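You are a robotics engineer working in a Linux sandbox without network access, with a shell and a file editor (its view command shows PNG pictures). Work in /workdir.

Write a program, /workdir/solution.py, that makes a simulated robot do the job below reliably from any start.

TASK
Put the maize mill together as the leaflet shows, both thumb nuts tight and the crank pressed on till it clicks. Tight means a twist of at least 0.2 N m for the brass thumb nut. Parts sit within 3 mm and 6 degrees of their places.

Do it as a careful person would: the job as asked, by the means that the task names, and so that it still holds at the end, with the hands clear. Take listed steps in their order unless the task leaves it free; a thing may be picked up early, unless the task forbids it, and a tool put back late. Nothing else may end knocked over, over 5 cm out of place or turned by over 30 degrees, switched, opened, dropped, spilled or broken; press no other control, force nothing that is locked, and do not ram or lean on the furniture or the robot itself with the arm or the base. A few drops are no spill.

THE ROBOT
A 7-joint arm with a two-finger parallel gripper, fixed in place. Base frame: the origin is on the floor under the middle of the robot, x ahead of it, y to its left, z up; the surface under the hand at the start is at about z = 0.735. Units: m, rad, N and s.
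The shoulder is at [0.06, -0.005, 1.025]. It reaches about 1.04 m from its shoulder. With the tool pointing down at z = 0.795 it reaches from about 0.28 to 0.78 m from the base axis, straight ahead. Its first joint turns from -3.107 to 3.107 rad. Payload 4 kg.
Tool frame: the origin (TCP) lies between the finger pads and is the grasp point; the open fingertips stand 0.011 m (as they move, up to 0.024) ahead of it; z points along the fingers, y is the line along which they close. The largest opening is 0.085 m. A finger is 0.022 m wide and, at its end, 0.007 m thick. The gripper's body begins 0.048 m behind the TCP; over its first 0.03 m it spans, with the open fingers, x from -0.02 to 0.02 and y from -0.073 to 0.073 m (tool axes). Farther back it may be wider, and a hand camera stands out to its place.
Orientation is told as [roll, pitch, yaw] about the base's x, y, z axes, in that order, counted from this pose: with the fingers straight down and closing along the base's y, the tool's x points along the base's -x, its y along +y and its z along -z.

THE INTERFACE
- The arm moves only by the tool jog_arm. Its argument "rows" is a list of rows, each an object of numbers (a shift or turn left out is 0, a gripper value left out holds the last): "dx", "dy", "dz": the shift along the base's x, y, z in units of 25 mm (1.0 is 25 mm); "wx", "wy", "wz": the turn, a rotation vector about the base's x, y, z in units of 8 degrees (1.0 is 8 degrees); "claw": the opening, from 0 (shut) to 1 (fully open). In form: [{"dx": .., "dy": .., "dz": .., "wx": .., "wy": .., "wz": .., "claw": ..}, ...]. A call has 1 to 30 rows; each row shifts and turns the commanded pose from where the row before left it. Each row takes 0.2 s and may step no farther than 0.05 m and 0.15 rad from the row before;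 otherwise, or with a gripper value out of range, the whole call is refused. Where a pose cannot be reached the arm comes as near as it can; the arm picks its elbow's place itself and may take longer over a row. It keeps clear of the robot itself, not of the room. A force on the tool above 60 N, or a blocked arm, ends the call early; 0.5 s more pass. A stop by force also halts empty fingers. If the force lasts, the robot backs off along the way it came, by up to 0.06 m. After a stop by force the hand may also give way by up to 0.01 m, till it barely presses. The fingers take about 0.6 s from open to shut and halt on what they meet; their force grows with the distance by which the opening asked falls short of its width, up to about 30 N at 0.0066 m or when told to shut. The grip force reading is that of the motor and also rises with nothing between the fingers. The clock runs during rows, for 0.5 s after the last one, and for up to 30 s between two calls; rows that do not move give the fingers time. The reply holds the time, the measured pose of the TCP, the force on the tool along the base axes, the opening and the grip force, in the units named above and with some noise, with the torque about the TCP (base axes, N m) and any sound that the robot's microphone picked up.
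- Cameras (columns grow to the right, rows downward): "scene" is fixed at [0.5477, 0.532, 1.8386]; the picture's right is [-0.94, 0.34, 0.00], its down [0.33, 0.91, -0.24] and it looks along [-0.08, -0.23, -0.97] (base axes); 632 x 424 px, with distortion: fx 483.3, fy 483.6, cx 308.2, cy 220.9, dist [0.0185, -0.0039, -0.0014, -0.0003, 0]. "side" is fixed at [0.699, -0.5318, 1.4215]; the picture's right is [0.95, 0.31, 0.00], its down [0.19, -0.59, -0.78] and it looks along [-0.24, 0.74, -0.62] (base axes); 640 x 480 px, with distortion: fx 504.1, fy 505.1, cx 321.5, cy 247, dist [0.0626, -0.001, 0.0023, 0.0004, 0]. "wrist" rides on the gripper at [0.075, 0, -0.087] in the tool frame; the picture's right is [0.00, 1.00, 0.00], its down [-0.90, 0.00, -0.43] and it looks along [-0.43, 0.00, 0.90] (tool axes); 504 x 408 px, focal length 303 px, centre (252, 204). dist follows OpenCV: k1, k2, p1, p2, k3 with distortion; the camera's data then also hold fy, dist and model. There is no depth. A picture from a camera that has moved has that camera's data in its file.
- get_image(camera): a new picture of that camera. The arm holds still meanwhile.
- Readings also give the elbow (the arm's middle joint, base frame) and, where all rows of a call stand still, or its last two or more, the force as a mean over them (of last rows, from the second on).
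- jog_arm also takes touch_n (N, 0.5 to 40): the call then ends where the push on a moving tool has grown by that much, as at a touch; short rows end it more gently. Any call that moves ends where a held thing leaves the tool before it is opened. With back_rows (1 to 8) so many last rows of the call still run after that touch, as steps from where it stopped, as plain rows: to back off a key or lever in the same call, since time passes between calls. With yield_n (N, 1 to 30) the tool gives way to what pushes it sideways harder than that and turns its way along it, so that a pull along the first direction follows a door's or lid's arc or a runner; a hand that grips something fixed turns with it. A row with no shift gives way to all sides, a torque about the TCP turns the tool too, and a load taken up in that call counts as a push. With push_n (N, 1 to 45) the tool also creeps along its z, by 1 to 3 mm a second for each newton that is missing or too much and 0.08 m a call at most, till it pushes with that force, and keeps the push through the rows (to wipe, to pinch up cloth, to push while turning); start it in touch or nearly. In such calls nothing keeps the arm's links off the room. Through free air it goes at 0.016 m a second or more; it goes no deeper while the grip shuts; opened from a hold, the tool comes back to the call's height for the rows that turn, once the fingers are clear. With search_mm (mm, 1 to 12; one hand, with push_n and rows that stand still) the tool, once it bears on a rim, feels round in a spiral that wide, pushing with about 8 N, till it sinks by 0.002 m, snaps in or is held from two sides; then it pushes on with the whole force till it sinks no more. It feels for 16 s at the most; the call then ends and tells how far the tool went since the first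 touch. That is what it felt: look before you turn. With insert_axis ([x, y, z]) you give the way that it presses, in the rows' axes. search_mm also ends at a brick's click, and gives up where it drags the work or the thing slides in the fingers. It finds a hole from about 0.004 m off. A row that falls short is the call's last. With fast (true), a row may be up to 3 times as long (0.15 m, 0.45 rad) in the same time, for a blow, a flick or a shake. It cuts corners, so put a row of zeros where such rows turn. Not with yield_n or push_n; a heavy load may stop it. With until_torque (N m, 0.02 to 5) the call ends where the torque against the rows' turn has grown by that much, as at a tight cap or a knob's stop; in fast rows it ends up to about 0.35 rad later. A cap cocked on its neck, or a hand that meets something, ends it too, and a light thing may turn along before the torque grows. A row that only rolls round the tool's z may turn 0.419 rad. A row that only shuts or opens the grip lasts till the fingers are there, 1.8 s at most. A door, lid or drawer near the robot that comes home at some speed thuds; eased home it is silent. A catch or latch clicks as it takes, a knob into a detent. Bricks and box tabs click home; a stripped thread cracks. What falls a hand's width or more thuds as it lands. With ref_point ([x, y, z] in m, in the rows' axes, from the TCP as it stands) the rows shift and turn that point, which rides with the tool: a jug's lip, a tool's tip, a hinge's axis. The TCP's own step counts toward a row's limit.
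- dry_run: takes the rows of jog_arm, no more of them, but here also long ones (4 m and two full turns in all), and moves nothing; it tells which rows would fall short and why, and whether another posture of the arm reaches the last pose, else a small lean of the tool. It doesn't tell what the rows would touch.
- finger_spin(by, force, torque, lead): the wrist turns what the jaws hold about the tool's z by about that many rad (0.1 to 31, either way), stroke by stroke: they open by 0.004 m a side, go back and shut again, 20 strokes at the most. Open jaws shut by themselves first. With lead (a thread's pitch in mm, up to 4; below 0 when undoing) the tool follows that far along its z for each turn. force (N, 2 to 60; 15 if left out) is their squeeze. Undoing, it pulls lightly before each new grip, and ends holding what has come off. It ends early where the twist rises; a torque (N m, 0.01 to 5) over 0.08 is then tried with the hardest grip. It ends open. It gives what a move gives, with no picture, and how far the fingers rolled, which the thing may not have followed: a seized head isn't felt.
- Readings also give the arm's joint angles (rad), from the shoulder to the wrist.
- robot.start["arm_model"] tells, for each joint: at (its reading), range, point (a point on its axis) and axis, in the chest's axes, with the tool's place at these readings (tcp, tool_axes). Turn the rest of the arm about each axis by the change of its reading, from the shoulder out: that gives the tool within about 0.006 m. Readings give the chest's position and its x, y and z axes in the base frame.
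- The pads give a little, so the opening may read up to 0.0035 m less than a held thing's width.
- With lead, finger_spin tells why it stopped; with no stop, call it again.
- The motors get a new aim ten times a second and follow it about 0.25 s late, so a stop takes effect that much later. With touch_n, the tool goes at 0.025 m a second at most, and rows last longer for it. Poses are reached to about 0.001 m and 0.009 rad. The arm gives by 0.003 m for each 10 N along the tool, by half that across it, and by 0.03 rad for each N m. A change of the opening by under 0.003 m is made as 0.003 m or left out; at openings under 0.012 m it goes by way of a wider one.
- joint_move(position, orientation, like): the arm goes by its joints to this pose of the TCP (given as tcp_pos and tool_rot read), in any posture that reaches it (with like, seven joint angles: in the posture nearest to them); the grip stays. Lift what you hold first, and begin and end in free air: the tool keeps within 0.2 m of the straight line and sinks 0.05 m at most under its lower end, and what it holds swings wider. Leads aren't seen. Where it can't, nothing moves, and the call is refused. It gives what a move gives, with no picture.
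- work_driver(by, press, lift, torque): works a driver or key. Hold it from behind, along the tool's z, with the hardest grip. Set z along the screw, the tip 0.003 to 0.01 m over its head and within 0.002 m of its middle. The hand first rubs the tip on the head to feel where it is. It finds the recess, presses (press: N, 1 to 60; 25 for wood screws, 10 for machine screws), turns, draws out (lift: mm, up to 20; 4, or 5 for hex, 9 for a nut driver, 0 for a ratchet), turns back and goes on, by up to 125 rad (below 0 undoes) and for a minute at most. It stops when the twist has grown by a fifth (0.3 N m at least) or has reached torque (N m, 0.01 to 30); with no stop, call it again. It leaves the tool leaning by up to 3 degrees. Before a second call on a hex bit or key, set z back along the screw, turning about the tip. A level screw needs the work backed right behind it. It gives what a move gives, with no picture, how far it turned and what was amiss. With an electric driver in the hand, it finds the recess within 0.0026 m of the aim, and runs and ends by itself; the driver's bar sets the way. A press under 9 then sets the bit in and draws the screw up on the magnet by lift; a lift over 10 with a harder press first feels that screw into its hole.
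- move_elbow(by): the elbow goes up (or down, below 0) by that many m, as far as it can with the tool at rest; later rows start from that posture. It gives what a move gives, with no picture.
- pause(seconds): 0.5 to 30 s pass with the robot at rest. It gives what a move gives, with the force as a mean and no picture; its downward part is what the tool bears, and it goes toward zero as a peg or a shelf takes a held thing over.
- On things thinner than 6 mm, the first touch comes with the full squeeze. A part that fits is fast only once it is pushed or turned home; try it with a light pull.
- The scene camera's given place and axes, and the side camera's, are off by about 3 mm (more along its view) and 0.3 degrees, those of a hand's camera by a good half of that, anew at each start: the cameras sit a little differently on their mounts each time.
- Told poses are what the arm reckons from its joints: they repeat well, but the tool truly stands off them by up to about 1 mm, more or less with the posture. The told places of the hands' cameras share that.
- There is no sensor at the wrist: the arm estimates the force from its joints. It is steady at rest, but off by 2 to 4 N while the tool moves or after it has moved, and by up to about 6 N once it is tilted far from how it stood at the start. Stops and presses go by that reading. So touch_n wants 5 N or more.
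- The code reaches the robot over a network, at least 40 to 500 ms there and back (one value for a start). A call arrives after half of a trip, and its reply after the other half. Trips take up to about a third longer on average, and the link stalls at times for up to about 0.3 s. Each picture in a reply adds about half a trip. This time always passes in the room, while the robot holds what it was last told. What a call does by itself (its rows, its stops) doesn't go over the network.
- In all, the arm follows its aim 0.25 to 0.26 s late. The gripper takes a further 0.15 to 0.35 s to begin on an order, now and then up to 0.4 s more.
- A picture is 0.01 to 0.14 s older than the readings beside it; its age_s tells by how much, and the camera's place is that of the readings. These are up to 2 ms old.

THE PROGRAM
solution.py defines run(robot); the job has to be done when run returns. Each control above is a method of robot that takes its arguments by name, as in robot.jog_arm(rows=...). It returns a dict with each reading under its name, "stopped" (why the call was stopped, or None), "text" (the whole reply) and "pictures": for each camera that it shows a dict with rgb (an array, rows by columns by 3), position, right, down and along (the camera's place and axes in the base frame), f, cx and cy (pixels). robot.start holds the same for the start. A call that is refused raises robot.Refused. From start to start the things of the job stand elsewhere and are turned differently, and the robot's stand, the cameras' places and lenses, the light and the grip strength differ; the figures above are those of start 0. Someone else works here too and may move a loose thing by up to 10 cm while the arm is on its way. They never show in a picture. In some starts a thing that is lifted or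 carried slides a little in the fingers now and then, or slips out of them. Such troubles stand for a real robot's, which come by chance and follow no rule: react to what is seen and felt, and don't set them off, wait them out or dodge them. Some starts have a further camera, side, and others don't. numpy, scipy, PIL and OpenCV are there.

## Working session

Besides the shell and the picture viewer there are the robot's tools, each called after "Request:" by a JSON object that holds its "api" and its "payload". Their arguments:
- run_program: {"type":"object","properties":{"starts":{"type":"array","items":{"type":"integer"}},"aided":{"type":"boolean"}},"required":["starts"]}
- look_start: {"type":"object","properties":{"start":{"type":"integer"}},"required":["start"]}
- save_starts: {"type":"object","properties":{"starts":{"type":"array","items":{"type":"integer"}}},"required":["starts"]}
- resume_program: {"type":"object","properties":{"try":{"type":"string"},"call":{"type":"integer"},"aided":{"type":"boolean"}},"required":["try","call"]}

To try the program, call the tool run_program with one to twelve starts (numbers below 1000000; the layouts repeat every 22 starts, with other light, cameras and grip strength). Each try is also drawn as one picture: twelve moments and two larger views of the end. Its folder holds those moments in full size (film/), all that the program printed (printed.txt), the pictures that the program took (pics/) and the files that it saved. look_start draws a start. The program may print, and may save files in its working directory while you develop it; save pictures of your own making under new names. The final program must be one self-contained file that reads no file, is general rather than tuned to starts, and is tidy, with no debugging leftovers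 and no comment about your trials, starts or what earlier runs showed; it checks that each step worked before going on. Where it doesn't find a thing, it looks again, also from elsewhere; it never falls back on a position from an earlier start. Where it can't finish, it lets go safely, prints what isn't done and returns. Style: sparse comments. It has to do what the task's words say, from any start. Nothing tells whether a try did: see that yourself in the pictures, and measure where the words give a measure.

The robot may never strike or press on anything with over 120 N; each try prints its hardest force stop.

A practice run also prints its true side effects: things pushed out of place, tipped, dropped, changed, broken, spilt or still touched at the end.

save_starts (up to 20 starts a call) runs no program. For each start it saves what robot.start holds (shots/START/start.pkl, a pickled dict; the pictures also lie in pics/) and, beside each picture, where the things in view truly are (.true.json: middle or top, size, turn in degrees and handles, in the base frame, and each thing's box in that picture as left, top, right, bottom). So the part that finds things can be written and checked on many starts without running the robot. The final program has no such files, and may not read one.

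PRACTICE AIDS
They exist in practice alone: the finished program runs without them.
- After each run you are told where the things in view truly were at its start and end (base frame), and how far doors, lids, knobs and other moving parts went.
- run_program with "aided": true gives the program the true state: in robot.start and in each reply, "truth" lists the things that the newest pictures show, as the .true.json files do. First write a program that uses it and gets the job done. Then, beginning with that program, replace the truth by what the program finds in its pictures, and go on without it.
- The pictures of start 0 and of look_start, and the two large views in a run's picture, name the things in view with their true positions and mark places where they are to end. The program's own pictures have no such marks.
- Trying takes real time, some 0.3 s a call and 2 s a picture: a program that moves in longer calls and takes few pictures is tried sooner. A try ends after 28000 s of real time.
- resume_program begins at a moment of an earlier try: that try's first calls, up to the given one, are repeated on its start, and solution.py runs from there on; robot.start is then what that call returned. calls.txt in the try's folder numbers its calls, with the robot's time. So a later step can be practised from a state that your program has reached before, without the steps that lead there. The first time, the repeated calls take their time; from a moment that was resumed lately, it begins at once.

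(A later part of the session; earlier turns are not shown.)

```bash
cd /workdir && cat src/60_job.py
```

```text
# ---------------------------------------------------------------- the job

NUT_TORQUE, PITCH = 0.3, 1.25  # N m, mm
CRANK_TOP, CRANK_PUSHES = 0.0177, (20, 27, 35, 42)
# What each part slides into or onto, and how closely it has to follow that rather than the mill's axis.
GUIDES = {RING: (CHAMBER, 0.4), SPINDLE: (CHAMBER, 1), CONE: (SPINDLE, 1), HOPPER: (RING, 0.4), CRANK: (SPINDLE, 1)}
# Rows of pictures over the board: the row's y, the tool's lean and twist, each picture's x.
SURVEYS = [[(-0.035, 0, -90, np.linspace(-0.36, 0.36, 5)), (0.04, 25, -90, np.linspace(0.36, -0.36, 5))],
           [(-0.13, -10, 90, np.linspace(-0.45, 0.45, 6)), (0.03, 0, 90, np.linspace(0.4, -0.4, 4))]]


def apart(shape, T, U):
    """How far the shape's points lie apart at most between two poses."""
    return np.linalg.norm(put(T, shape.skin) - put(U, shape.skin), axis=1).max()


class Job:
    def __init__(self, robot):
        self.robot, self.arm = robot, Arm(robot)
        self.world = self.lens = None
        self.load = self.grip = self.hold = None  # the thing in the fingers, its grip, its pose in the tool's frame
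        self.todo = list(ORDER)

    # -- moving

    def body(self):
        points = [block.skin(0.015) for block in hand_blocks(self.arm.gap)]
        return np.vstack(points + [put(self.hold, self.load.kind.shape.skin)] if self.load else points)

    def holds(self):
        return bool(self.load) and -min(6 * MM, 0.6 * self.grip.width) < self.arm.gap - self.grip.width < 8 * MM

    def feel(self):
        if self.load and not self.holds():
            raise Trouble(f'the {self.load.kind.name} slipped out of the fingers')

    def go(self, path, step, **how):
        """A move in free air."""
        arrived = self.arm.jog(path, step, **how)
        self.feel()
        if not arrived:
            raise Trouble('the arm was stopped on its way')

    def travel(self, T):
        """Goes over what is in the way, to the lowest clear pose above T."""
        arm = self.arm
        path = self.world.route(arm.aim, arm.q[6], T, self.body(), self.world.heights(self.load))
        rise = path[0][2, 3] - arm.aim[2, 3]
        if rise > 2 * MM:
            self.go([arm.reach.drawn_in(shifted(arm.aim, z * Z)) for z in np.linspace(0, rise, int(rise / 0.015) + 2)[1:]], 0.03)
        ways = unit(np.diff([U[:3, 3] for U in path], axis=0))
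        for i in np.nonzero((ways[1:] * ways[:-1]).sum(1) < 0.7)[0][::-1]:
            path.insert(i + 1, path[i + 1])
        self.go(path, 0.03, rest=1)

    def descend(self, T):
        """Comes down from where travel ends."""
        arm = self.arm
        drop = arm.aim[2, 3] - T[2, 3]
        self.go([arm.reach.drawn_in(shifted(T, z * Z)) for z in np.linspace(drop, 0, int(abs(drop) / 0.015) + 2)[1:]],
                0.02, touch_n=8)

    def let_go(self):
        arm = self.arm
        if self.load:
            self.load.T, self.load = arm.at @ self.hold, None
        arm.open(max(self.grip.opening, arm.gap))
        arm.jog([backed(arm.aim)], 0.008)
        self.grip = None

    def stand_clear(self):
        """Rises over what is near, and opens an empty hand."""
        self.travel(self.arm.aim)
        if not self.load:
            self.arm.open(FULL_GAP)

    # -- looking

    def loaded(self, views):
        return [v.holding(self.load.kind.shape, self.hold) for v in views] if self.load else views

    def sweep(self, board, rows):
        arm, views = self.arm, []
        for v, lean, twist, stations in rows:
            for u in stations:
                T = board @ pose([u, v, 0.255], turn(lean * DEG * X) @ turn(twist * DEG * Z) @ DOWN)
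                if self.world:
                    self.travel(T)
                else:
                    arm.jog(arm.reach.between(arm.aim, arm.q[6], arm.reach.drawn_in(T))[1:], 0.05, rest=1)
                views.append(arm.look())
        return self.loaded(views)

    def begin(self):
        arm = self.arm
        scene = View(self.robot.start['pictures']['scene'])
        arm.open(FULL_GAP)
        views = arm.calibrate(self.sweep(find_board([scene]), SURVEYS[0]))
        board = fit(BOARD, find_board(views + [scene]), views, [10, 10, 2, 0.1, 0.1, 2], reaches=(8, 5, 3, 2, 1.3, 1)).T
        self.world, self.lens = World(arm.reach, board, find_leaflet(views + [scene], board)), views[0]
        self.survey(views)

    def survey(self, views=()):
        """Looks the table over, from further places too if anything is missing or in doubt."""
        views = views or self.sweep(self.world.board, SURVEYS[0])
        self.take_stock(views, 0.55)
        if self.world.missing():
            self.take_stock(views + self.sweep(self.world.board, SURVEYS[1]), 0.4)

    def still_there(self, thing, views):
        return fit(thing.kind.shape, thing.T, views, [2, 2, 1, 2, 2, 2], self.world.shapes(thing, self.load), (3, 1.5))

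    def take_stock(self, views, least):
        """Forgets the things that are no longer seen where they were, and looks for what is missing."""
        world = self.world
        holders = [t for t in world.things if t.kind is HOLDER]
        if SPINDLE in world.missing():
            world.things += [Thing(SPINDLE, t.T) for t in holders]
        for thing in [t for t in world.things if not t.fitted and t.kind is not HOLDER and t is not self.load]:
            keep('stock', thing, self.still_there(thing, views), views, world.shapes(thing))  #D
            if self.still_there(thing, views).score > 0.5:
                continue
            if thing.kind is FOOT:
                for _, T in find_parts(views, [FOOT], world.board, world.leaflet, [], 0.4):
                    world.update(thing, T)
            else:
                world.things.remove(thing)
        wanted = [STAND if kind is SPINDLE and not holders else kind for kind in world.missing()]
        known = [(t.kind, t.T) for t in world.things if t is not self.load]
        for kind, T in find_parts(views, wanted, world.board, world.leaflet, known, least):
            T = by_lugs(T, views) if kind is RING else T
            world.things += [Thing(k, T) for k in ((SPINDLE, HOLDER) if kind is STAND else (kind,))]

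    def look_round(self, T, target, back):
        """Pictures of the target from either side of a tool pose, if possible in its attitude."""
        world, body, heights = self.world, self.body(), self.world.heights(self.load)
        plumb = pose(target, swing(T[:3, 2], -Z) @ T[:3, :3])
        views = []
        for U, more in ((T, 0), (plumb, 0.03), (world.reach.facing(target), 0.05)):
            for y in (-0.045, 0.045):
                spot = world.cleared(U @ pose([0, y, -back - more]), body, heights)
                lens = self.lens.from_camera(spot @ MOUNT, spot)
                if len(views) < 2 and lens.within(lens.project(target), 30) and world.reach.strain(spot) < np.inf:
                    self.travel(spot)
                    views.append(self.arm.look())
        return views

    def measure(self, thing, views, wide):
        """Refines where a loose thing is."""
        world = self.world
        found = locate(thing.kind, thing.T, views, world.board, world.shapes(thing), wide)
        keep('measure', thing, found, views, world.shapes(thing))  #D
        scores = [s for s in found.scores if not np.isnan(s)]
        if not scores or np.mean(scores) < 0.42 or scores[-1] < 0.3:
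            world.things.remove(thing)
            raise Trouble(f'the {thing.kind.name} is not where it was')
        world.update(thing, by_lugs(found.T, views) if wide and thing.kind is RING else found.T)

    def glance(self, views):
        """Checks that the things in these views are still where they were."""
        for thing in [t for t in self.world.things if t.loose or t.kind is FOOT]:
            found = self.still_there(thing, views)
            if found.count > 80 and found.score < 0.25:
                raise Trouble(f'the {thing.kind.name} has moved')

    def measure_hold(self, views):
        """Refines how the load sits in the fingers; tells whether it has slid."""
        shape, before = self.load.kind.shape, self.hold
        views = [v.in_tool_frame() for v in views]
        tcp, down = put(inv(before), 0 * X), unit(-self.arm.at[2, :3] * [1, 0, 1])
        firm = [0.3, 0.3, 0.3, 0.2, 0.15, 0.5]
        still = fit(shape, before, views[-1:], firm, about=tcp)
        starts = [turned(shifted(before, down * d * MM), turn(Y * a * DEG), 0 * X)
                  for d in np.arange(-6, 25, 3) for a in (-8, 0, 8)]
        frame = np.c_[np.cross(Y, down), Y, down]
        slid = max((fit(shape, before, views[-1:], [1, 0.4, 8, 0.5, 5, 1], (), (5, 3, 2, 1.3, 1), tcp, frame, U)
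                    for U in starts), key=lambda f: f.score - 2 * apart(shape, f.T, before))
        keep('still', Thing(self.load.kind, before), still, views[-1:], [])  #D
        keep(' slid', Thing(self.load.kind, before), slid, views[-1:], [])  #D
        if still.count > 40 and max(still.score, slid.score) < 0.28:
            raise Trouble(f'the {self.load.kind.name} is not seen in the fingers')
        moved = slid.score > still.score + 0.08
        if moved:
            scores = [fit(shape, T, views, [0] * 6, reaches=(1,)).scores for T in (before, slid.T)]
            views = [v for v, old, new in zip(views, *scores) if new >= old]
            note('SLID', self.load.kind.name, len(views), self.arm.gap / MM)  #D
        found = fit(shape, slid.T if moved else before, views, firm, about=tcp)
        keep('hold', Thing(self.load.kind, before), found, views, [])  #D
        self.hold = found.T
        return moved

    def measure_mill(self, kind, views):
        """Refines where the foot or a part on it is."""
        world, thing = self.world, self.world.one(kind)
        loose = [2, 2, 0.4, 0.05, 0.05, 1] if kind is FOOT else [1, 1, 0.5, 1, 1, 1]
        found = fit(kind.shape, upright(thing.T), self.loaded(views), loose, world.shapes(thing, self.load),
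                    (4, 3, 2, 1.3, 1), about=0 * X)
        keep('mill', thing, found, self.loaded(views), world.shapes(thing, self.load))  #D
        if found.score > 0.4:
            world.update(thing, found.T)
        elif kind is FOOT and found.count > 80:
            raise Trouble('the mill has moved')

    def inspect(self, thing, side, least):
        """Looks for the part at and above its seat; tells whether it is seen and whether it sits well."""
        world, kind = self.world, thing.kind
        views = [self.arm.look()]
        self.stand_clear()
        views += self.look_round(self.arm.aim, put(world.seat(kind, side), kind.shape.middle), 0.02)
        world.things.remove(thing)
        self.measure_mill(FOOT, views)
        seat = max((world.seat(kind, side) @ S for S in SPINS[::12]), key=lambda T: T[:3, 0] @ thing.T[:3, 0])
        shape = kind.shape.above(49) if kind is CONE else kind.shape
        fits = []
        for rise in np.arange(0, kind.mouth - kind.seat + 0.003, 0.005):
            if not fits or fits[0].score < 0.55:
                fits.append(fit(shape, shifted(seat, rise * Z), views, [2, 2, 3, 2, 2, 3], world.shapes(),
                                (4, 3, 2, 1.3, 1), about=0 * X))
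        found = max(fits, key=lambda f: f.score + 0.08 * (f is fits[0]))
        keep('seat', Thing(kind, seat), found, views, world.shapes())  #D
        off = inv(seat) @ found.T
        note('SEATED', kind.name, found.score, off[:3, 3] / MM, turn_of(off[:3, :3]) / DEG)  #D
        if found.score < least:
            return False, False
        sits = norm(off[:2, 3]) < 2.4 * MM and off[2, 3] < 2.5 * MM and norm(turn_of(off[:3, :3])) < 5 * DEG
        thing.T = shifted(found.T, -Z * off[2, 3] * sits)
        world.things.append(thing)
        return True, sits

    # -- handling

    def take(self, move):
        """Grips the thing, unless a close look shows that the move has to be planned anew."""
        arm, world, thing, grip = self.arm, self.world, move.thing, move.grip
        thing.T = move.source
        arm.open(FULL_GAP)
        views = self.look_round(thing.T @ grip.T, thing.middle, 0.07)
        self.measure(thing, views, True)
        self.glance(views)
        if (apart(thing.kind.shape, thing.T, move.source) > 5 * MM
                or world.access(thing.kind, thing.T, grip, 0.03, world.cloud(thing)) == np.inf):
            return False
        self.travel(backed(thing.T @ grip.T))
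        arm.open(grip.opening)
        self.descend(backed(thing.T @ grip.T))
        arm.settle(backed(thing.T @ grip.T), within=MM)
        self.measure(thing, views + [arm.look()], False)
        T, self.grip = thing.T @ grip.T, grip
        self.go([shifted(arm.aim, T[:3, 3] - arm.at[:3, 3])], 0.004, touch_n=7)
        arm.settle(pose(T[:3, 3], arm.at[:3, :3]))
        arm.open(0)
        note('gripped', thing.kind.name, arm.gap / MM, grip.width / MM, arm.reply['grasp_force'], arm.force)  #D
        if abs(arm.gap - grip.width) > min(4 * MM, 0.6 * grip.width):
            raise Trouble(f'the {thing.kind.name} is not in the fingers')
        off = inv(T) @ arm.at
        self.load, self.hold = thing, inv(grip.T @ pose(off[:3, 3] * [1, 0, 1], turn(turn_of(off[:3, :3]) * Y)))
        return True

    def lift(self):
        self.go([self.arm.reach.drawn_in(shifted(self.arm.aim, 0.02 * Z))], 0.004)
        self.measure_hold([self.arm.look()])

    def height(self):
        """Of the held part over the board."""
        return (self.arm.at @ self.hold)[2, 3] - self.world.one(FOOT).T[2, 3]

    def sink(self, to, step, touch):
        """Straight down until the held part is at a height; tells whether it got there untouched."""
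        arm = self.arm
        free = arm.jog([shifted(arm.aim, Z * (to - self.height()))], step, touch_n=touch)
        note('  sink', to / MM, free, self.height() / MM, arm.force, np.array(arm.reply['ft_torque']), arm.gap / MM)  #D
        return free

    def set_down(self, place):
        arm, thing = self.arm, self.load
        self.travel(shifted(place, 0.03 * Z) @ inv(self.hold))
        self.measure_hold([arm.look()])
        self.descend(shifted(place, 0.015 * Z) @ inv(self.hold))
        self.measure_hold([arm.look()])
        arm.settle(shifted(place, 0.006 * Z) @ inv(self.hold), within=MM)
        self.sink(place[2, 3] - BOARD_TOP - 0.006, MM, 5)
        self.let_go()
        thing.T = place

    def put_aside(self):
        """Sets the load on the board, gently even if it is not known how it sits in the fingers."""
        arm, world, thing = self.arm, self.world, self.load
        grip, cloud = Grip(inv(self.hold), self.grip.width, 0), world.cloud(thing)
        now = resting(thing.kind.shape, (arm.at @ self.hold)[:3, :3])
        places = world.roomy_places(thing, False) + world.roomy_places(thing, True)
        costs = [world.access(thing.kind, P, grip, 0.02, cloud) + 5 * tilt(P) for P in places]
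        place = places[np.argmin(costs)] if min(costs, default=np.inf) < np.inf else shifted(now, world.roomy_spots(thing)[0])
        self.travel(shifted(place, 0.04 * Z) @ inv(self.hold))
        self.sink(place[2, 3] - BOARD_TOP - 0.01, 2 * MM, 5)
        self.let_go()
        thing.T = place

    def line_up(self, place):
        """Brings the held part just over what guides it to its place."""
        arm, world, kind = self.arm, self.world, self.load.kind
        foot, (guide, share) = world.one(FOOT), GUIDES.get(kind, (FOOT, 0))
        place = inv(foot.T) @ place

        def over(height):
            T, U = shifted(upright(foot.T @ place), (kind.mouth - kind.seat + height) * Z), world.one(guide).T
            return shifted(T, -share * U[:3, :2] @ put(inv(U), T[:3, 3])[:2]) @ inv(self.hold)

        views = self.look_round(over(0.02), (over(0) @ self.hold)[:3, 3], 0.01)
        self.measure_mill(FOOT, views)
        self.travel(over(0.02))
        views.append(arm.look())
        self.measure_hold(views)
        self.descend(over(0.012))
        for _ in range(4):
            views.append(arm.look())
            slid = self.measure_hold(views[-2:])
            for support in dict.fromkeys((FOOT, guide)):
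                self.measure_mill(support, views)
            arm.settle(over(0.012 if slid else 0.004), self.hold[:3, 3])
            if not slid:
                return

    def lower(self):
        """Slides the held part down its guide until it bears on its seat, or on the thread or catch above that."""
        arm, kind = self.arm, self.load.kind
        stop = kind.mouth - 0.007 if kind in (NUT, CRANK) else kind.seat
        entered = kind.mouth - (0.02 if kind.mouth == ROD_TOP * MM else 0.006)
        for _ in range(3):
            for to, step in ((max(entered, stop + 0.003), 1.2 * MM), (stop + 0.005, 4 * MM), (kind.seat - 0.008, MM)):
                if self.height() > to + MM and not self.sink(to, step, 7):
                    break
            self.feel()
            if self.height() > stop + 2.5 * MM:
                self.measure_hold([arm.look()])
            if self.height() < stop + 2.5 * MM:
                return
            arm.call('jog_arm', rows=[{}] * 5, push_n=10, search_mm=4, insert_axis=[0, 0, -1])
            note('  searched', self.height() / MM)  #D
        raise Trouble(f'the {kind.name} does not go down')

    def tighten(self):
        for _ in range(6):
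            if 'torque' in self.arm.call('finger_spin', by=31, force=15, torque=NUT_TORQUE, lead=PITCH):
                return
        raise Trouble('the nut does not come tight')

    def unscrew(self):
        for _ in range(6):
            self.arm.call('finger_spin', by=-31, force=30, torque=3 * NUT_TORQUE, lead=-PITCH)
            if self.holds():
                return
        raise Trouble('the nut does not come off')

    def press_home(self, crank):
        """Presses on the crank's hub with shut fingers, harder and harder, until it clicks."""
        arm = self.arm
        self.travel(arm.aim)
        arm.open(0)
        T = pose(put(crank.T, CRANK_TOP * Z) + (tip_reach(0) + 0.008) * Z, upright(arm.aim @ pose(R=DOWN))[:3, :3] @ DOWN)
        self.travel(T)
        self.descend(T)
        arm.settle(T, within=MM)
        arm.jog([shifted(arm.aim, -0.016 * Z)], MM, touch_n=6)
        for force in CRANK_PUSHES:
            if not arm.clicked:
                arm.call('jog_arm', rows=[{}] * 6, push_n=force)
                note('  pressed', force, arm.at[2, 3] / MM, arm.clicked)  #D
        arm.jog([shifted(arm.aim, 0.03 * Z)], 3 * MM)
        if not arm.clicked:
            raise Trouble('the crank does not click')

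    # -- the steps

    def choose(self, kind, side):
        world = self.world
        begun = world.over_seat(kind, side, 0.01)
        things = [begun] if begun else [t for t in world.things if t.kind is kind and t.loose]
        if not things:
            raise Trouble(f'no {kind.name} is to be seen')
        move = world.next_move(things, world.seat(kind, side))
        if not move:
            for thing in things:
                self.measure(thing, self.look_round(world.reach.facing(thing.middle), thing.middle, 0.1), True)
            raise Trouble(f'the {kind.name} cannot be gripped')
        note('PLAN', move.thing.kind.name, side, move.final, move.cost, 'lean', 180 - tilt(move.source @ move.grip.T) / DEG, 'from', move.thing.middle, tilt(move.thing.T) / DEG, 'to', move.place[:3, 3], tilt(move.place) / DEG)  #D
        return move

    def attempt(self, kind, side):
        """One go at bringing a part of this kind to its seat, or nearer to that."""
        thing = self.world.over_seat(kind, side, 0.01)
        if not (thing and kind is CRANK):
            move = self.choose(kind, side)
            if not self.take(move):
                return
            if kind is NUT and move.thing is thing:
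                self.unscrew()
            self.lift()
            if not move.final:
                return self.set_down(move.place)
            thing = move.thing
            self.line_up(move.place)
            self.arm.clicked = False
            self.lower()
            if kind is NUT:
                self.tighten()
            self.let_go()
        if kind is CRANK:
            self.press_home(thing)
        elif not self.inspect(thing, side, 0.35)[1]:
            raise Trouble(f'the {kind.name} does not sit at its place')
        thing.fitted = True

    def recover(self, kind, side):
        """Finds out how things stand after a step that went wrong, and frees the hand."""
        if self.grip and not self.holds():
            self.let_go()
        thing = FOOT not in self.world.missing() and not self.load and self.world.over_seat(kind, side, 0.03)
        if thing:
            seen, sits = self.inspect(thing, side, 0.46)
            thing.fitted = sits and kind not in (NUT, CRANK)
            if seen:
                return
        self.stand_clear()
        self.survey()
        if self.load:
            self.put_aside()

    def fit_part(self, kind, side):
        fitted, troubles, shaken = sum(t.fitted for t in self.world.things), 0, False
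        for _ in range(24):
            try:
                if shaken:
                    self.recover(kind, side)
                else:
                    self.attempt(kind, side)
                shaken = False
            except (Trouble, self.robot.Refused) as trouble:
                note('TROUBLE', trouble)  #D
                troubles, shaken = troubles + 1, True
                if troubles > 5:
                    raise
            if sum(t.fitted for t in self.world.things) > fitted:
                return
        raise Trouble(f'the {kind.name} could not be got hold of')

    def work(self):
        if not resumed(self):  #D
            self.begin()
        while self.todo:
            if skip(self): continue  #D
            self.fit_part(*self.todo[0])
            self.todo.pop(0)

    def withdraw(self):
        """Leaves the hand empty and clear of everything."""
        try:
            if self.holds():
                self.put_aside()
        finally:
            if self.grip:
                self.let_go()
        if self.world:
            self.travel(shifted(self.arm.aim, 0.05 * Z))


def run(robot):
    job = Job(robot)
    for stage in (job.work, job.withdraw):
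        try:
            stage()
        except (Trouble, robot.Refused) as trouble:
            note('GIVEN UP', trouble)  #D
            print('Stopped:', trouble)
    if job.todo:
        print('Not fitted:', ', '.join(kind.name for kind, _ in job.todo))
```

```bash
cd /workdir && cat src/10_geom.py src/20_parts.py src/25_kinds.py
```

```text
"""Puts the maize mill together.

Parts are found by fitting their shapes to the edges in the wrist camera's pictures. Each
one gets a grip that is clear and in reach both where it lies and where it goes, is measured
again in the fingers, set in place under a force guard and checked by eye.
"""
import copy
import itertools
import re

import cv2
import numpy as np
from numpy.linalg import inv
from scipy.spatial import cKDTree
from scipy.spatial.transform import Rotation

MM = 0.001
DEG = np.pi / 180
X, Y, Z = np.eye(3)
DOWN = np.diag([-1.0, 1.0, -1.0])


class Trouble(Exception):
    """A step did not work; it may be tried again."""


# ---------------------------------------------------------------- poses

def norm(v):
    return float(np.linalg.norm(v))


def unit(v):
    return v / (np.linalg.norm(v, axis=-1, keepdims=True) + 1e-12)


def wrap(a, period=2 * np.pi):
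    return (a + period / 2) % period - period / 2


def turn(v):
    return cv2.Rodrigues(np.asarray(v, float))[0]


def turn_of(R):
    return Rotation.from_matrix(R).as_rotvec()


def swing(a, b):
    """The least turn that takes direction a to direction b."""
    c = np.cross(a, b)
    return turn(unit(c) * np.arctan2(norm(c), a @ b))


def heading(v):
    return float(np.arctan2(v[1], v[0]))


def level(a):
    return np.array([np.cos(a), np.sin(a), 0.0])


def pose(p=(0, 0, 0), R=None):
    T = np.eye(4)
    T[:3, 3] = p
    if R is not None:
        T[:3, :3] = R
    return T


def put(T, P):
    return np.asarray(P) @ T[:3, :3].T + T[:3, 3]


def shifted(T, d):
    return pose(T[:3, 3] + d, T[:3, :3])


def turned(T, R, about):
    return pose(about + R @ (T[:3, 3] - about), R @ T[:3, :3])


def tilt(T):
    return float(np.arccos(np.clip(T[2, 2], -1, 1)))


def upright(T):
    return pose(T[:3, 3], swing(T[:3, 2], Z) @ T[:3, :3])


def steps(a, b, step):
    n = max(int(abs(b - a) / step), 1)
    return a + (b - a) * (np.arange(n) + 0.5) / n


# ---------------------------------------------------------------- shapes (given in mm)

class Lathe:
    """A closed (radius, height) profile turned about an upright axis at x."""

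    def __init__(self, profile, x=0.0):
        self.a = np.array(profile, float) * MM
        self.b = np.roll(self.a, -1, axis=0)
        self.at = X * x * MM

    def inside(self, P):
        r, z = np.hypot(P[:, :1] - self.at[0], P[:, 1:2]), P[:, 2:]
        (r0, z0), (r1, z1) = self.a.T, self.b.T
        crossed = ((z0 > z) != (z1 > z)) & (r < r0 + (z - z0) * (r1 - r0) / (z1 - z0 + 1e-12))
        return crossed.sum(1) % 2 == 1

    def ring(self, r, z, step, least):
        a = steps(0, 2 * np.pi, min(step / max(r, 1e-6), 2 * np.pi / least))
        c, s = np.cos(a), np.sin(a)
        return np.c_[r * c, r * s, z + 0 * a] + self.at, np.c_[-s, c, 0 * a]

    def edges(self, step):
        return [self.ring(r, z, step, 20) for r, z in self.a if r > 0]

    def flanks(self, step):
        """Rows of (x, radius, height, slope) along the outer sides."""
        return [(self.at[0], r0 + (z - z0) * (r1 - r0) / (z1 - z0), z, (r1 - r0) / (z1 - z0))
                for (r0, z0), (r1, z1) in zip(self.a, self.b) if z1 - z0 > 2.5 * MM
                for z in steps(z0, z1, step)]

    def skin(self, step):
        return np.vstack([self.ring(*(a + (b - a) * t), step, 8)[0] for a, b in zip(self.a, self.b)
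                          if a[0] + b[0] > 0
                          for t in np.linspace(0, 1, int(norm(b - a) / step) + 2)[:-1]])

    def hits(self, P, D):
        """Distances along rays at which they cross the surface (nan where they don't)."""
        P = P - self.at
        (r0, z0), (r1, z1) = self.a.T, self.b.T
        pz, dz = P[:, 2:], D[:, 2:]
        pp, pd, dd = ((U[:, :2] * V[:, :2]).sum(1)[:, None] for U, V in ((P, P), (P, D), (D, D)))
        flat = np.abs(z1 - z0) < 1e-7
        k = (r1 - r0) / np.where(flat, 1, z1 - z0)
        m, n = r0 + k * (pz - z0), k * dz
        a, b = dd - n * n, pd - m * n
        with np.errstate(all='ignore'):
            root = np.sqrt(b * b - a * (pp - m * m))
            out = []
            for t in ((-b - root) / a, (-b + root) / a):
                z = pz + t * dz
                out.append(np.where(~flat & ((z - z0) * (z - z1) <= 0), t, np.nan))
            t = (z0[flat] - pz) / dz
            r = np.sqrt(pp + 2 * pd * t + dd * t * t)
            out.append(np.where((r - r0[flat]) * (r - r1[flat]) <= 0, t, np.nan))
        return np.hstack(out)


class Block:
    def __init__(self, x0, x1, y0, y1, z0, z1):
        self.lo = np.minimum([x0, y0, z0], [x1, y1, z1]) * MM
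        self.hi = np.maximum([x0, y0, z0], [x1, y1, z1]) * MM

    def inside(self, P):
        return ((P > self.lo) & (P < self.hi)).all(1)

    def edges(self, step):
        out = []
        for i in range(3):
            s = steps(self.lo[i], self.hi[i], step)
            j, k = (i + 1) % 3, (i + 2) % 3
            for u, v in itertools.product((self.lo[j], self.hi[j]), (self.lo[k], self.hi[k])):
                P = np.empty((len(s), 3))
                P[:, i], P[:, j], P[:, k] = s, u, v
                out.append((P, np.tile(np.eye(3)[i], (len(s), 1))))
        return out

    def flanks(self, step):
        return []

    def skin(self, step):
        axes = [np.linspace(a, b, int((b - a) / step) + 2) for a, b in zip(self.lo, self.hi)]
        P = np.stack(np.meshgrid(*axes), -1).reshape(-1, 3)
        return P[(np.isclose(P, self.lo) | np.isclose(P, self.hi)).any(1)]

    def hits(self, P, D):
        a, b = (self.lo - P) / (D + 1e-12), (self.hi - P) / (D + 1e-12)
        t = np.c_[np.minimum(a, b).max(1), np.maximum(a, b).min(1)]
        return np.where((t[:, 0] < t[:, 1])[:, None], t, np.nan)


def tube(inner, outer, z0, z1, x=0.0):
    return Lathe([(inner, z0), (outer, z0), (outer, z1), (inner, z1)], x)


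class Shape:
    """Solids less cuts, with points along its edges and over its skin."""

    def __init__(self, solids, cuts=(), step=2.0, crease=0.1):
        self.solids, self.cuts = solids, cuts
        P, T = (np.vstack(v) for v in zip(*[e for s in [*solids, *cuts] for e in s.edges(step * MM)]))
        u = unit(np.cross(T, [0.21, 0.33, 0.92]))
        v = np.cross(T, u)
        filled = np.mean([self.inside(P + 0.4 * MM * (np.cos(a) * u + np.sin(a) * v))
                          for a in steps(0, 2 * np.pi, 0.26)], axis=0)
        sharp = (np.abs(filled - 0.5) > crease) & (filled > 0) & (filled < 1)
        self.edge, self.along = P[sharp], T[sharp]
        self.flank = np.array([f for s in solids for f in s.flanks(step * MM)]).reshape(-1, 4)
        self.skin = np.vstack([s.skin(4 * MM) for s in solids])
        self.middle = (self.skin.min(0) + self.skin.max(0)) / 2
        self.radius = np.linalg.norm(self.skin - self.middle, axis=1).max()

    def inside(self, P):
        within = np.any([s.inside(P) for s in self.solids], axis=0)
        for cut in self.cuts:
            within &= ~cut.inside(P)
        return within

    def above(self, z):
        """The shape with only those of its edges that lie over a height."""
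        other, high = copy.copy(self), self.edge[:, 2] > z * MM
        other.edge, other.along, other.flank = self.edge[high], self.along[high], self.flank[:0]
        return other

    def hides(self, P, eye, slack=0.0):
        """Which of the points this shape hides from the eye."""
        D = unit(eye - P)
        off = self.middle - P
        along = (off * D).sum(1)
        near = ((off * off).sum(1) - along ** 2 < self.radius ** 2) & (along > -self.radius)
        hidden = np.zeros(len(P), bool)
        if near.any():
            P, D = P[near], D[near]
            t = np.hstack([s.hits(P, D) for s in self.solids])
            hit = (t > slack) & (t < np.linalg.norm(eye - P, axis=1)[:, None])
            for cut in self.cuts:
                i, j = np.nonzero(hit)
                hit[i, j] = ~cut.inside(P[i] + D[i] * t[i, j, None])
            hidden[near] = hit.any(1)
        return hidden

    def outline(self, eye):
        """The edge and flank points seen from the eye, with their directions."""
        P, T = [self.edge], [self.along]
        x, r, z, k = self.flank.T
        cos = (r + k * (eye[2] - z)) / (np.hypot(eye[0] - x, eye[1]) + 1e-9)
        x, r, z, k, cos = (v[np.abs(cos) < 0.98] for v in (x, r, z, k, cos))
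        for side in (-1, 1):
            a = np.arctan2(eye[1], eye[0] - x) + side * np.arccos(cos)
            P.append(np.c_[x + r * np.cos(a), r * np.sin(a), z])
            T.append(unit(np.c_[k * np.cos(a), k * np.sin(a), 1 + 0 * a]))
        P, T = np.vstack(P), np.vstack(T)
        seen = ~self.hides(P, eye, 0.6 * MM) & (np.abs((unit(eye - P) * T).sum(1)) < 0.95)
        return P[seen], T[seen]


# ---------------------------------------------------------------- the hand

MOUNT = pose([0.075, 0, -0.0874], turn(-25.5 * DEG * Y) @ turn(90 * DEG * Z))
FULL_GAP = 0.0852


def tip_reach(gap):
    """How far the fingertips stand ahead of the TCP; they advance as they close."""
    return (np.sqrt(57.15 ** 2 - (gap / MM / 2 - 5) ** 2) - 32.6) * MM


FINGER_SHAPES = {}


def finger_shape(gap):
    """What the hand hides from its camera at an opening in mm."""
    if gap not in FINGER_SHAPES:
        h, tip = gap / 2, tip_reach(gap * MM) / MM
        FINGER_SHAPES[gap] = Shape([b for s in (-1, 1) for b in (
            Block(-11.5, 11, s * (h - 0.5), s * (h + 9), tip - 38, tip + 0.7),
            Block(-9, 9, s * (h + 8), s * (h + 16), tip - 38, tip - 6),
            Block(-15, 15, s * (h + 2), s * (h + 34), tip - 70, tip - 32),
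            Block(-20, 20, 0, s * 45, -70, -47))], step=50)
    return FINGER_SHAPES[gap]


class PadOutline:
    """The open finger pads' silhouette, which tells how the wrist camera truly sits."""
    LINES = [((9, 43.6, 10.5), (9, 49.6, 10.5), 8), ((8, 42.6, 10.5), (-9.4, 42.6, 10.5), 14),
             ((-10.4, 42.6, 9.5), (-10.4, 42.6, -25.5), 30), ((9, 50.6, 9.5), (9, 50.6, 5.5), 6),
             ((-10.4, 43.4, -26.5), (-10.4, 46.1, -26.5), 5)]
    middle = MOUNT[:3, 3]

    def outline(self, eye):
        lines = [np.linspace(a, b, n) * [1, s, 1] * MM for s in (-1, 1) for a, b, n in self.LINES]
        return np.vstack(lines), np.vstack([unit(np.gradient(line, axis=0)) for line in lines])


# ---------------------------------------------------------------- the parts

TABLE, BOARD_TOP = 0.735, 0.744
ROD_X, ROD_TOP = 75, 197
BOARD = Shape([Block(-430, 430, -170, 170, -9, 0)], step=10)
BOARD_SIZE = np.ptp(BOARD.skin, axis=0)[:2]
LEAFLET_WIDTH, LEAFLET_HEIGHT, LEAFLET_LEAN = 0.42, 0.3, 30 * DEG


class Grip:
    """The tool's pose in a part's frame, the width between the pads there, and a cost."""

    def __init__(self, T, width, cost):
        self.T, self.width, self.cost = T, width, cost
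        self.opening = max(width + 10 * MM, 20 * MM)

    def spun(self, angle, about=0 * X):
        return Grip(turned(self.T, turn(Z * angle), about), self.width, self.cost)


def crossing(radius, z0, z1, x, at, lean, depth):
    """A grip on a round stretch, if it touches enough: the fingers cross its axis at a height and go on by depth.

    With a lean above 0 the camera is on the hand's lower side.
    """
    R = turn(-lean * DEG * Y) @ DOWN
    axis = np.outer(steps(z0, z1, 0.5) - at, R[2])
    touch = ((np.abs(axis[:, 0]) < 11) & (np.abs(axis[:, 2] - depth + 19) < 19)).sum() / 2
    p = np.array([x, 0, at]) * MM - R[:, 2] * (tip_reach(2 * radius * MM) - depth * MM)
    return [Grip(pose(p, R), 2 * radius * MM, 25 / touch)] if touch > 5 else []


def across(radius, z0, z1, lows, leans, depths=(12,), x=0):
    """Grips for a standing part, with the fingertips ending at a height in lows."""
    return [grip for low, lean, depth in itertools.product(lows, leans, depths) for grip in crossing(
        radius, z0, z1, x, low + depth * np.cos(lean * DEG) + 11 * abs(np.sin(lean * DEG)), lean, depth)]


def beside(radius, z0, z1, heights, past, leans, x=0):
    """Grips for a lying part, with the fingertips ending so far past its axis, or less far at a cost."""
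    return [Grip(grip.T, grip.width, grip.cost + 0.7 * (past - end))
            for at, lean, end in itertools.product(heights, leans, {past, 5}) for grip in crossing(
                radius, z0, z1, x, at, lean, (end - 11 * abs(np.cos(lean * DEG))) / abs(np.sin(lean * DEG)))]


def either_way(least, most):
    return sorted({side * lean for lean in range(least, most + 1, 15) for side in (-1, 1)})


def pinch(radius, height, flare, width, depth=17):
    """Grips on a flaring wall at its rim."""
    grips = []
    for flip, lean in itertools.product((0, np.pi), either_way(0, 30)):
        R = turn(-flare * DEG * X) @ DOWN @ turn(flip * Z) @ turn(lean * DEG * Y)
        p = np.array([0, radius, height]) * MM - R[:, 2] * (tip_reach(width * MM) - depth * MM)
        grips.append(Grip(pose(p, R), width * MM, 1 + abs(lean) / 10))
    return grips


def all_round(grips, x=0):
    return [g.spun(a, X * x * MM) for g in grips for a in np.arange(0, 360, 15) * DEG]


def arms(root, half_width, thickness):
    return [s for side in (-1, 1) for s in (
        Block(side * root, side * (ROD_X - 5.8), -half_width, half_width, 0, thickness),
        tube(5.5, 12.85, 0, thickness, side * ROD_X))]


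class Kind:
    """A sort of part.

    period: the turn about its axis after which it looks the same (0: it is round).
    seat, mouth: the heights over the board of its underside when in place, and when it first meets its guide.
    grips: to fit it with; spare: further ones, only to move it to a better place with.
    looks: its colour, and how much of it shows that colour (standing, then lying if that differs).
    lying, leaning: the tilts at which it lies on its side, and leans on the board's edge.
    """

    def __init__(self, name, shape, period, seat=0, mouth=0, grips=(), spare=(), looks=None, lying=(), leaning=(),
                 flips=False):
        self.name, self.shape, self.period, self.flips = name, shape, period, flips
        self.seat, self.mouth, self.grips, self.spare = seat * MM, mouth * MM, grips, spare
        self.colour, *self.coloured = looks
        self.lying, self.leaning = lying, leaning
        self.flip = pose(Z * shape.skin[:, 2].max(), turn(X * np.pi))


def pillar(name, height, seat, lows, leans):
    body = Lathe([(5.05, 0), (9.8, 0), (10.9, 0.7), (10.9, height - 0.7), (9.8, height), (5.05, height)])
    return Kind(name, Shape([body]), 0, seat, ROD_TOP, across(10.9, 0, height, lows, leans),
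                across(10.9, 0, height, (height - 36, height - 22), either_way(0, 45))
                + beside(10.9, 0, height, (height / 2, height - 16), 8.4, either_way(30, 90)),
                looks=('pale', 0.1, 0.5), lying=(90,), flips=True)


FOOT = Kind('foot', Shape([Block(-99.6, 99.6, -54.6, 54.6, 0, 15.8), tube(35.3, 39, 15.7, 20.6)] + [
    Lathe([(0, 5), (4.6, 5), (4.6, 180.4), (3.9, 180.4), (3.9, 195.5), (3.1, ROD_TOP), (0, ROD_TOP)], x)
    for x in (-ROD_X, ROD_X)]), np.pi, looks=('green', 0.7))
CUP = Kind('cup', Shape([Lathe([(0, 0), (30.85, 0), (39.8, 48), (40.8, 48), (40.8, 51), (37.45, 51), (28.95, 4),
                                (0, 4)])]), 0, 16.5, 21, pinch(38.3, 51, 10.5, 5), looks=('pale', 0.5), leaning=(15,))
SHORT = pillar('short pillar', 62.3, 16.5, (26, 34), (46, 52))
CHAMBER = Kind('chamber', Shape(
    arms(26.5, 10.7, 9.6) + [Block(s * 7, s * 22, -3.1, 3.1, 0, 8.3) for s in (-1, 1)] + [
        Lathe([(21.1, 0), (29.95, 0), (29.95, 28), (25.7, 28), (25.7, 8.35), (21.1, 8.35)]), tube(5.3, 9.7, 0, 10.2)],
    [Block(-6.4, 6.4, s * 22, s * 32, 20, 40) for s in (-1, 1)]), np.pi, 79, ROD_TOP,
    all_round(across(30, 0, 28, (3,), either_way(0, 30))), all_round(across(30, 0, 28, (6, 13), either_way(0, 45))),
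    looks=('green', 0.6), leaning=(12, -12))
LUGS = Shape([Block(-4.6, 4.6, s * 21, s * 29.3, 9.8, 17) for s in (-1, 1)], step=1)
RING = Kind('ring', Shape([Lathe([(16.7, 0), (23.5, 0), (23.5, 29.8), (19.45, 29.8)])] + LUGS.solids), np.pi, 89, 107,
            all_round(across(23.5, 0, 30, (20.5,), (0, -8, 8), (4,))),
            all_round(across(23.5, 0, 30, (3, 10), either_way(0, 45)) + beside(23.5, 0, 30, (15, 28), 10, either_way(45, 90))),
            looks=('dark', 0.5), lying=(90, -90), leaning=(15, -15))
SPINDLE = Kind('spindle', Shape([Lathe([(0, 0), (4.85, 0), (4.85, 10.3), (9.3, 10.3), (9.3, 13.8), (4.85, 13.8),
                                        (4.85, 136), (3.9, 138), (0, 138)])]), 0, 79, 89,
               across(5, 14, 138, (90,), either_way(0, 30)) + beside(5, 14, 138, (75,), 5, (35, 45, 55)),
               beside(5, 14, 138, (65,), 5, either_way(45, 135)), looks=('pale', 0.05), lying=(92,))
HOLDER = Kind('holder', Shape([Block(-16, 16, -16, 16, 0, 10)]), np.pi / 2, looks=('dark', 0.1))
STAND = Kind('spindle in its holder', Shape(SPINDLE.shape.solids + HOLDER.shape.solids), np.pi / 2, looks=('dark', 0.05))
CONE = Kind('cone', Shape([Lathe([(5.3, 0), (14.95, 0), (11.1, 23.6), (9, 23.6), (9, 49.5), (5.3, 49.5)])]), 0, 93, 217,
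            across(10.5, 25, 50, (28, 31), (35, 42, 48)),
            across(10.5, 25, 50, (26,), either_way(0, 45)) + beside(10.5, 25, 50, (33, 38), 7.5, either_way(30, 120)),
            looks=('dark', 0.5), lying=(97,))
HOPPER = Kind('hopper', Shape([Lathe([(25.1, 0), (28.8, 0), (28.8, 18.7), (52.1, 56.1), (51.9, 56.5), (49.2, 56.5),
                                      (25.1, 18.7)])]), 0, 107, 119, pinch(50.2, 56.5, 32.2, 5),
              looks=('pale', 0.3), leaning=(10,))
LONG = pillar('long pillar', 82.3, 89, (46, 56), (*either_way(0, 30), 46))
BRIDGE = Kind('bridge', Shape(arms(6.4, 8.7, 9.9) + [tube(5.5, 13.6, 0, 22)]), np.pi, 171, 217,
              all_round(across(13.2, 0, 22, (3,), either_way(0, 30))),
              all_round(across(13.2, 0, 22, (6, 12), either_way(0, 45)) + beside(13.2, 0, 22, (18, 23), 10, either_way(30, 105))),
              looks=('green', 0.6), lying=(90, -90))
NUT = Kind('nut', Shape([Lathe([(4.2, 0), (9, 0), (9, 2.7), (13.6, 2.7), (13.6, 14.1), (4.2, 14.1)])]), 0, 181, ROD_TOP,
           across(13.6, 2.7, 14, (2.5,), (0,)),
           across(13.6, 2.7, 14, (2.5, 5), either_way(0, 45), (2, 8)) + beside(13.6, 2.7, 14, (8,), 10, either_way(45, 90)),
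           looks=('brass', 0.4), lying=(90,), leaning=(25, 50))
KNOB_X = 81.8
CRANK = Kind('crank', Shape([
    Lathe([(5.8, 0), (12.6, 0), (12.6, 17.7), (0, 17.7), (0, 14), (5.8, 14)]), Block(8, 88.9, -6.2, 6.2, 0.2, 7.8),
    Lathe([(0, 7.8), (8.5, 7.8), (11.4, 13), (11.4, 37.6), (8, 41.8), (0, 41.8)], KNOB_X)], crease=0.03), 2 * np.pi, 203, 217,
    all_round(across(12.8, 0, 17.7, (2,), either_way(0, 15))),
    all_round(across(11.4, 13, 37.6, (12,), either_way(0, 45), x=KNOB_X)
              + beside(11.4, 13, 37.6, (22, 28), 8.9, either_way(30, 120), KNOB_X), KNOB_X)
    + all_round(across(12.8, 0, 17.7, (2,), either_way(30, 45)) + beside(12.8, 0, 17.7, (20,), 10, either_way(60, 105))),
    looks=('green', 0.4), lying=(90.5, -90.5))

# The leaflet's order, each with the side of the mill that it goes to.
ORDER = [(CUP, 0), (SHORT, -1), (SHORT, 1), (CHAMBER, 0), (RING, 0), (SPINDLE, 0), (CONE, 0), (HOPPER, 0),
         (LONG, -1), (LONG, 1), (BRIDGE, 0), (NUT, -1), (NUT, 1), (CRANK, 0)]
```

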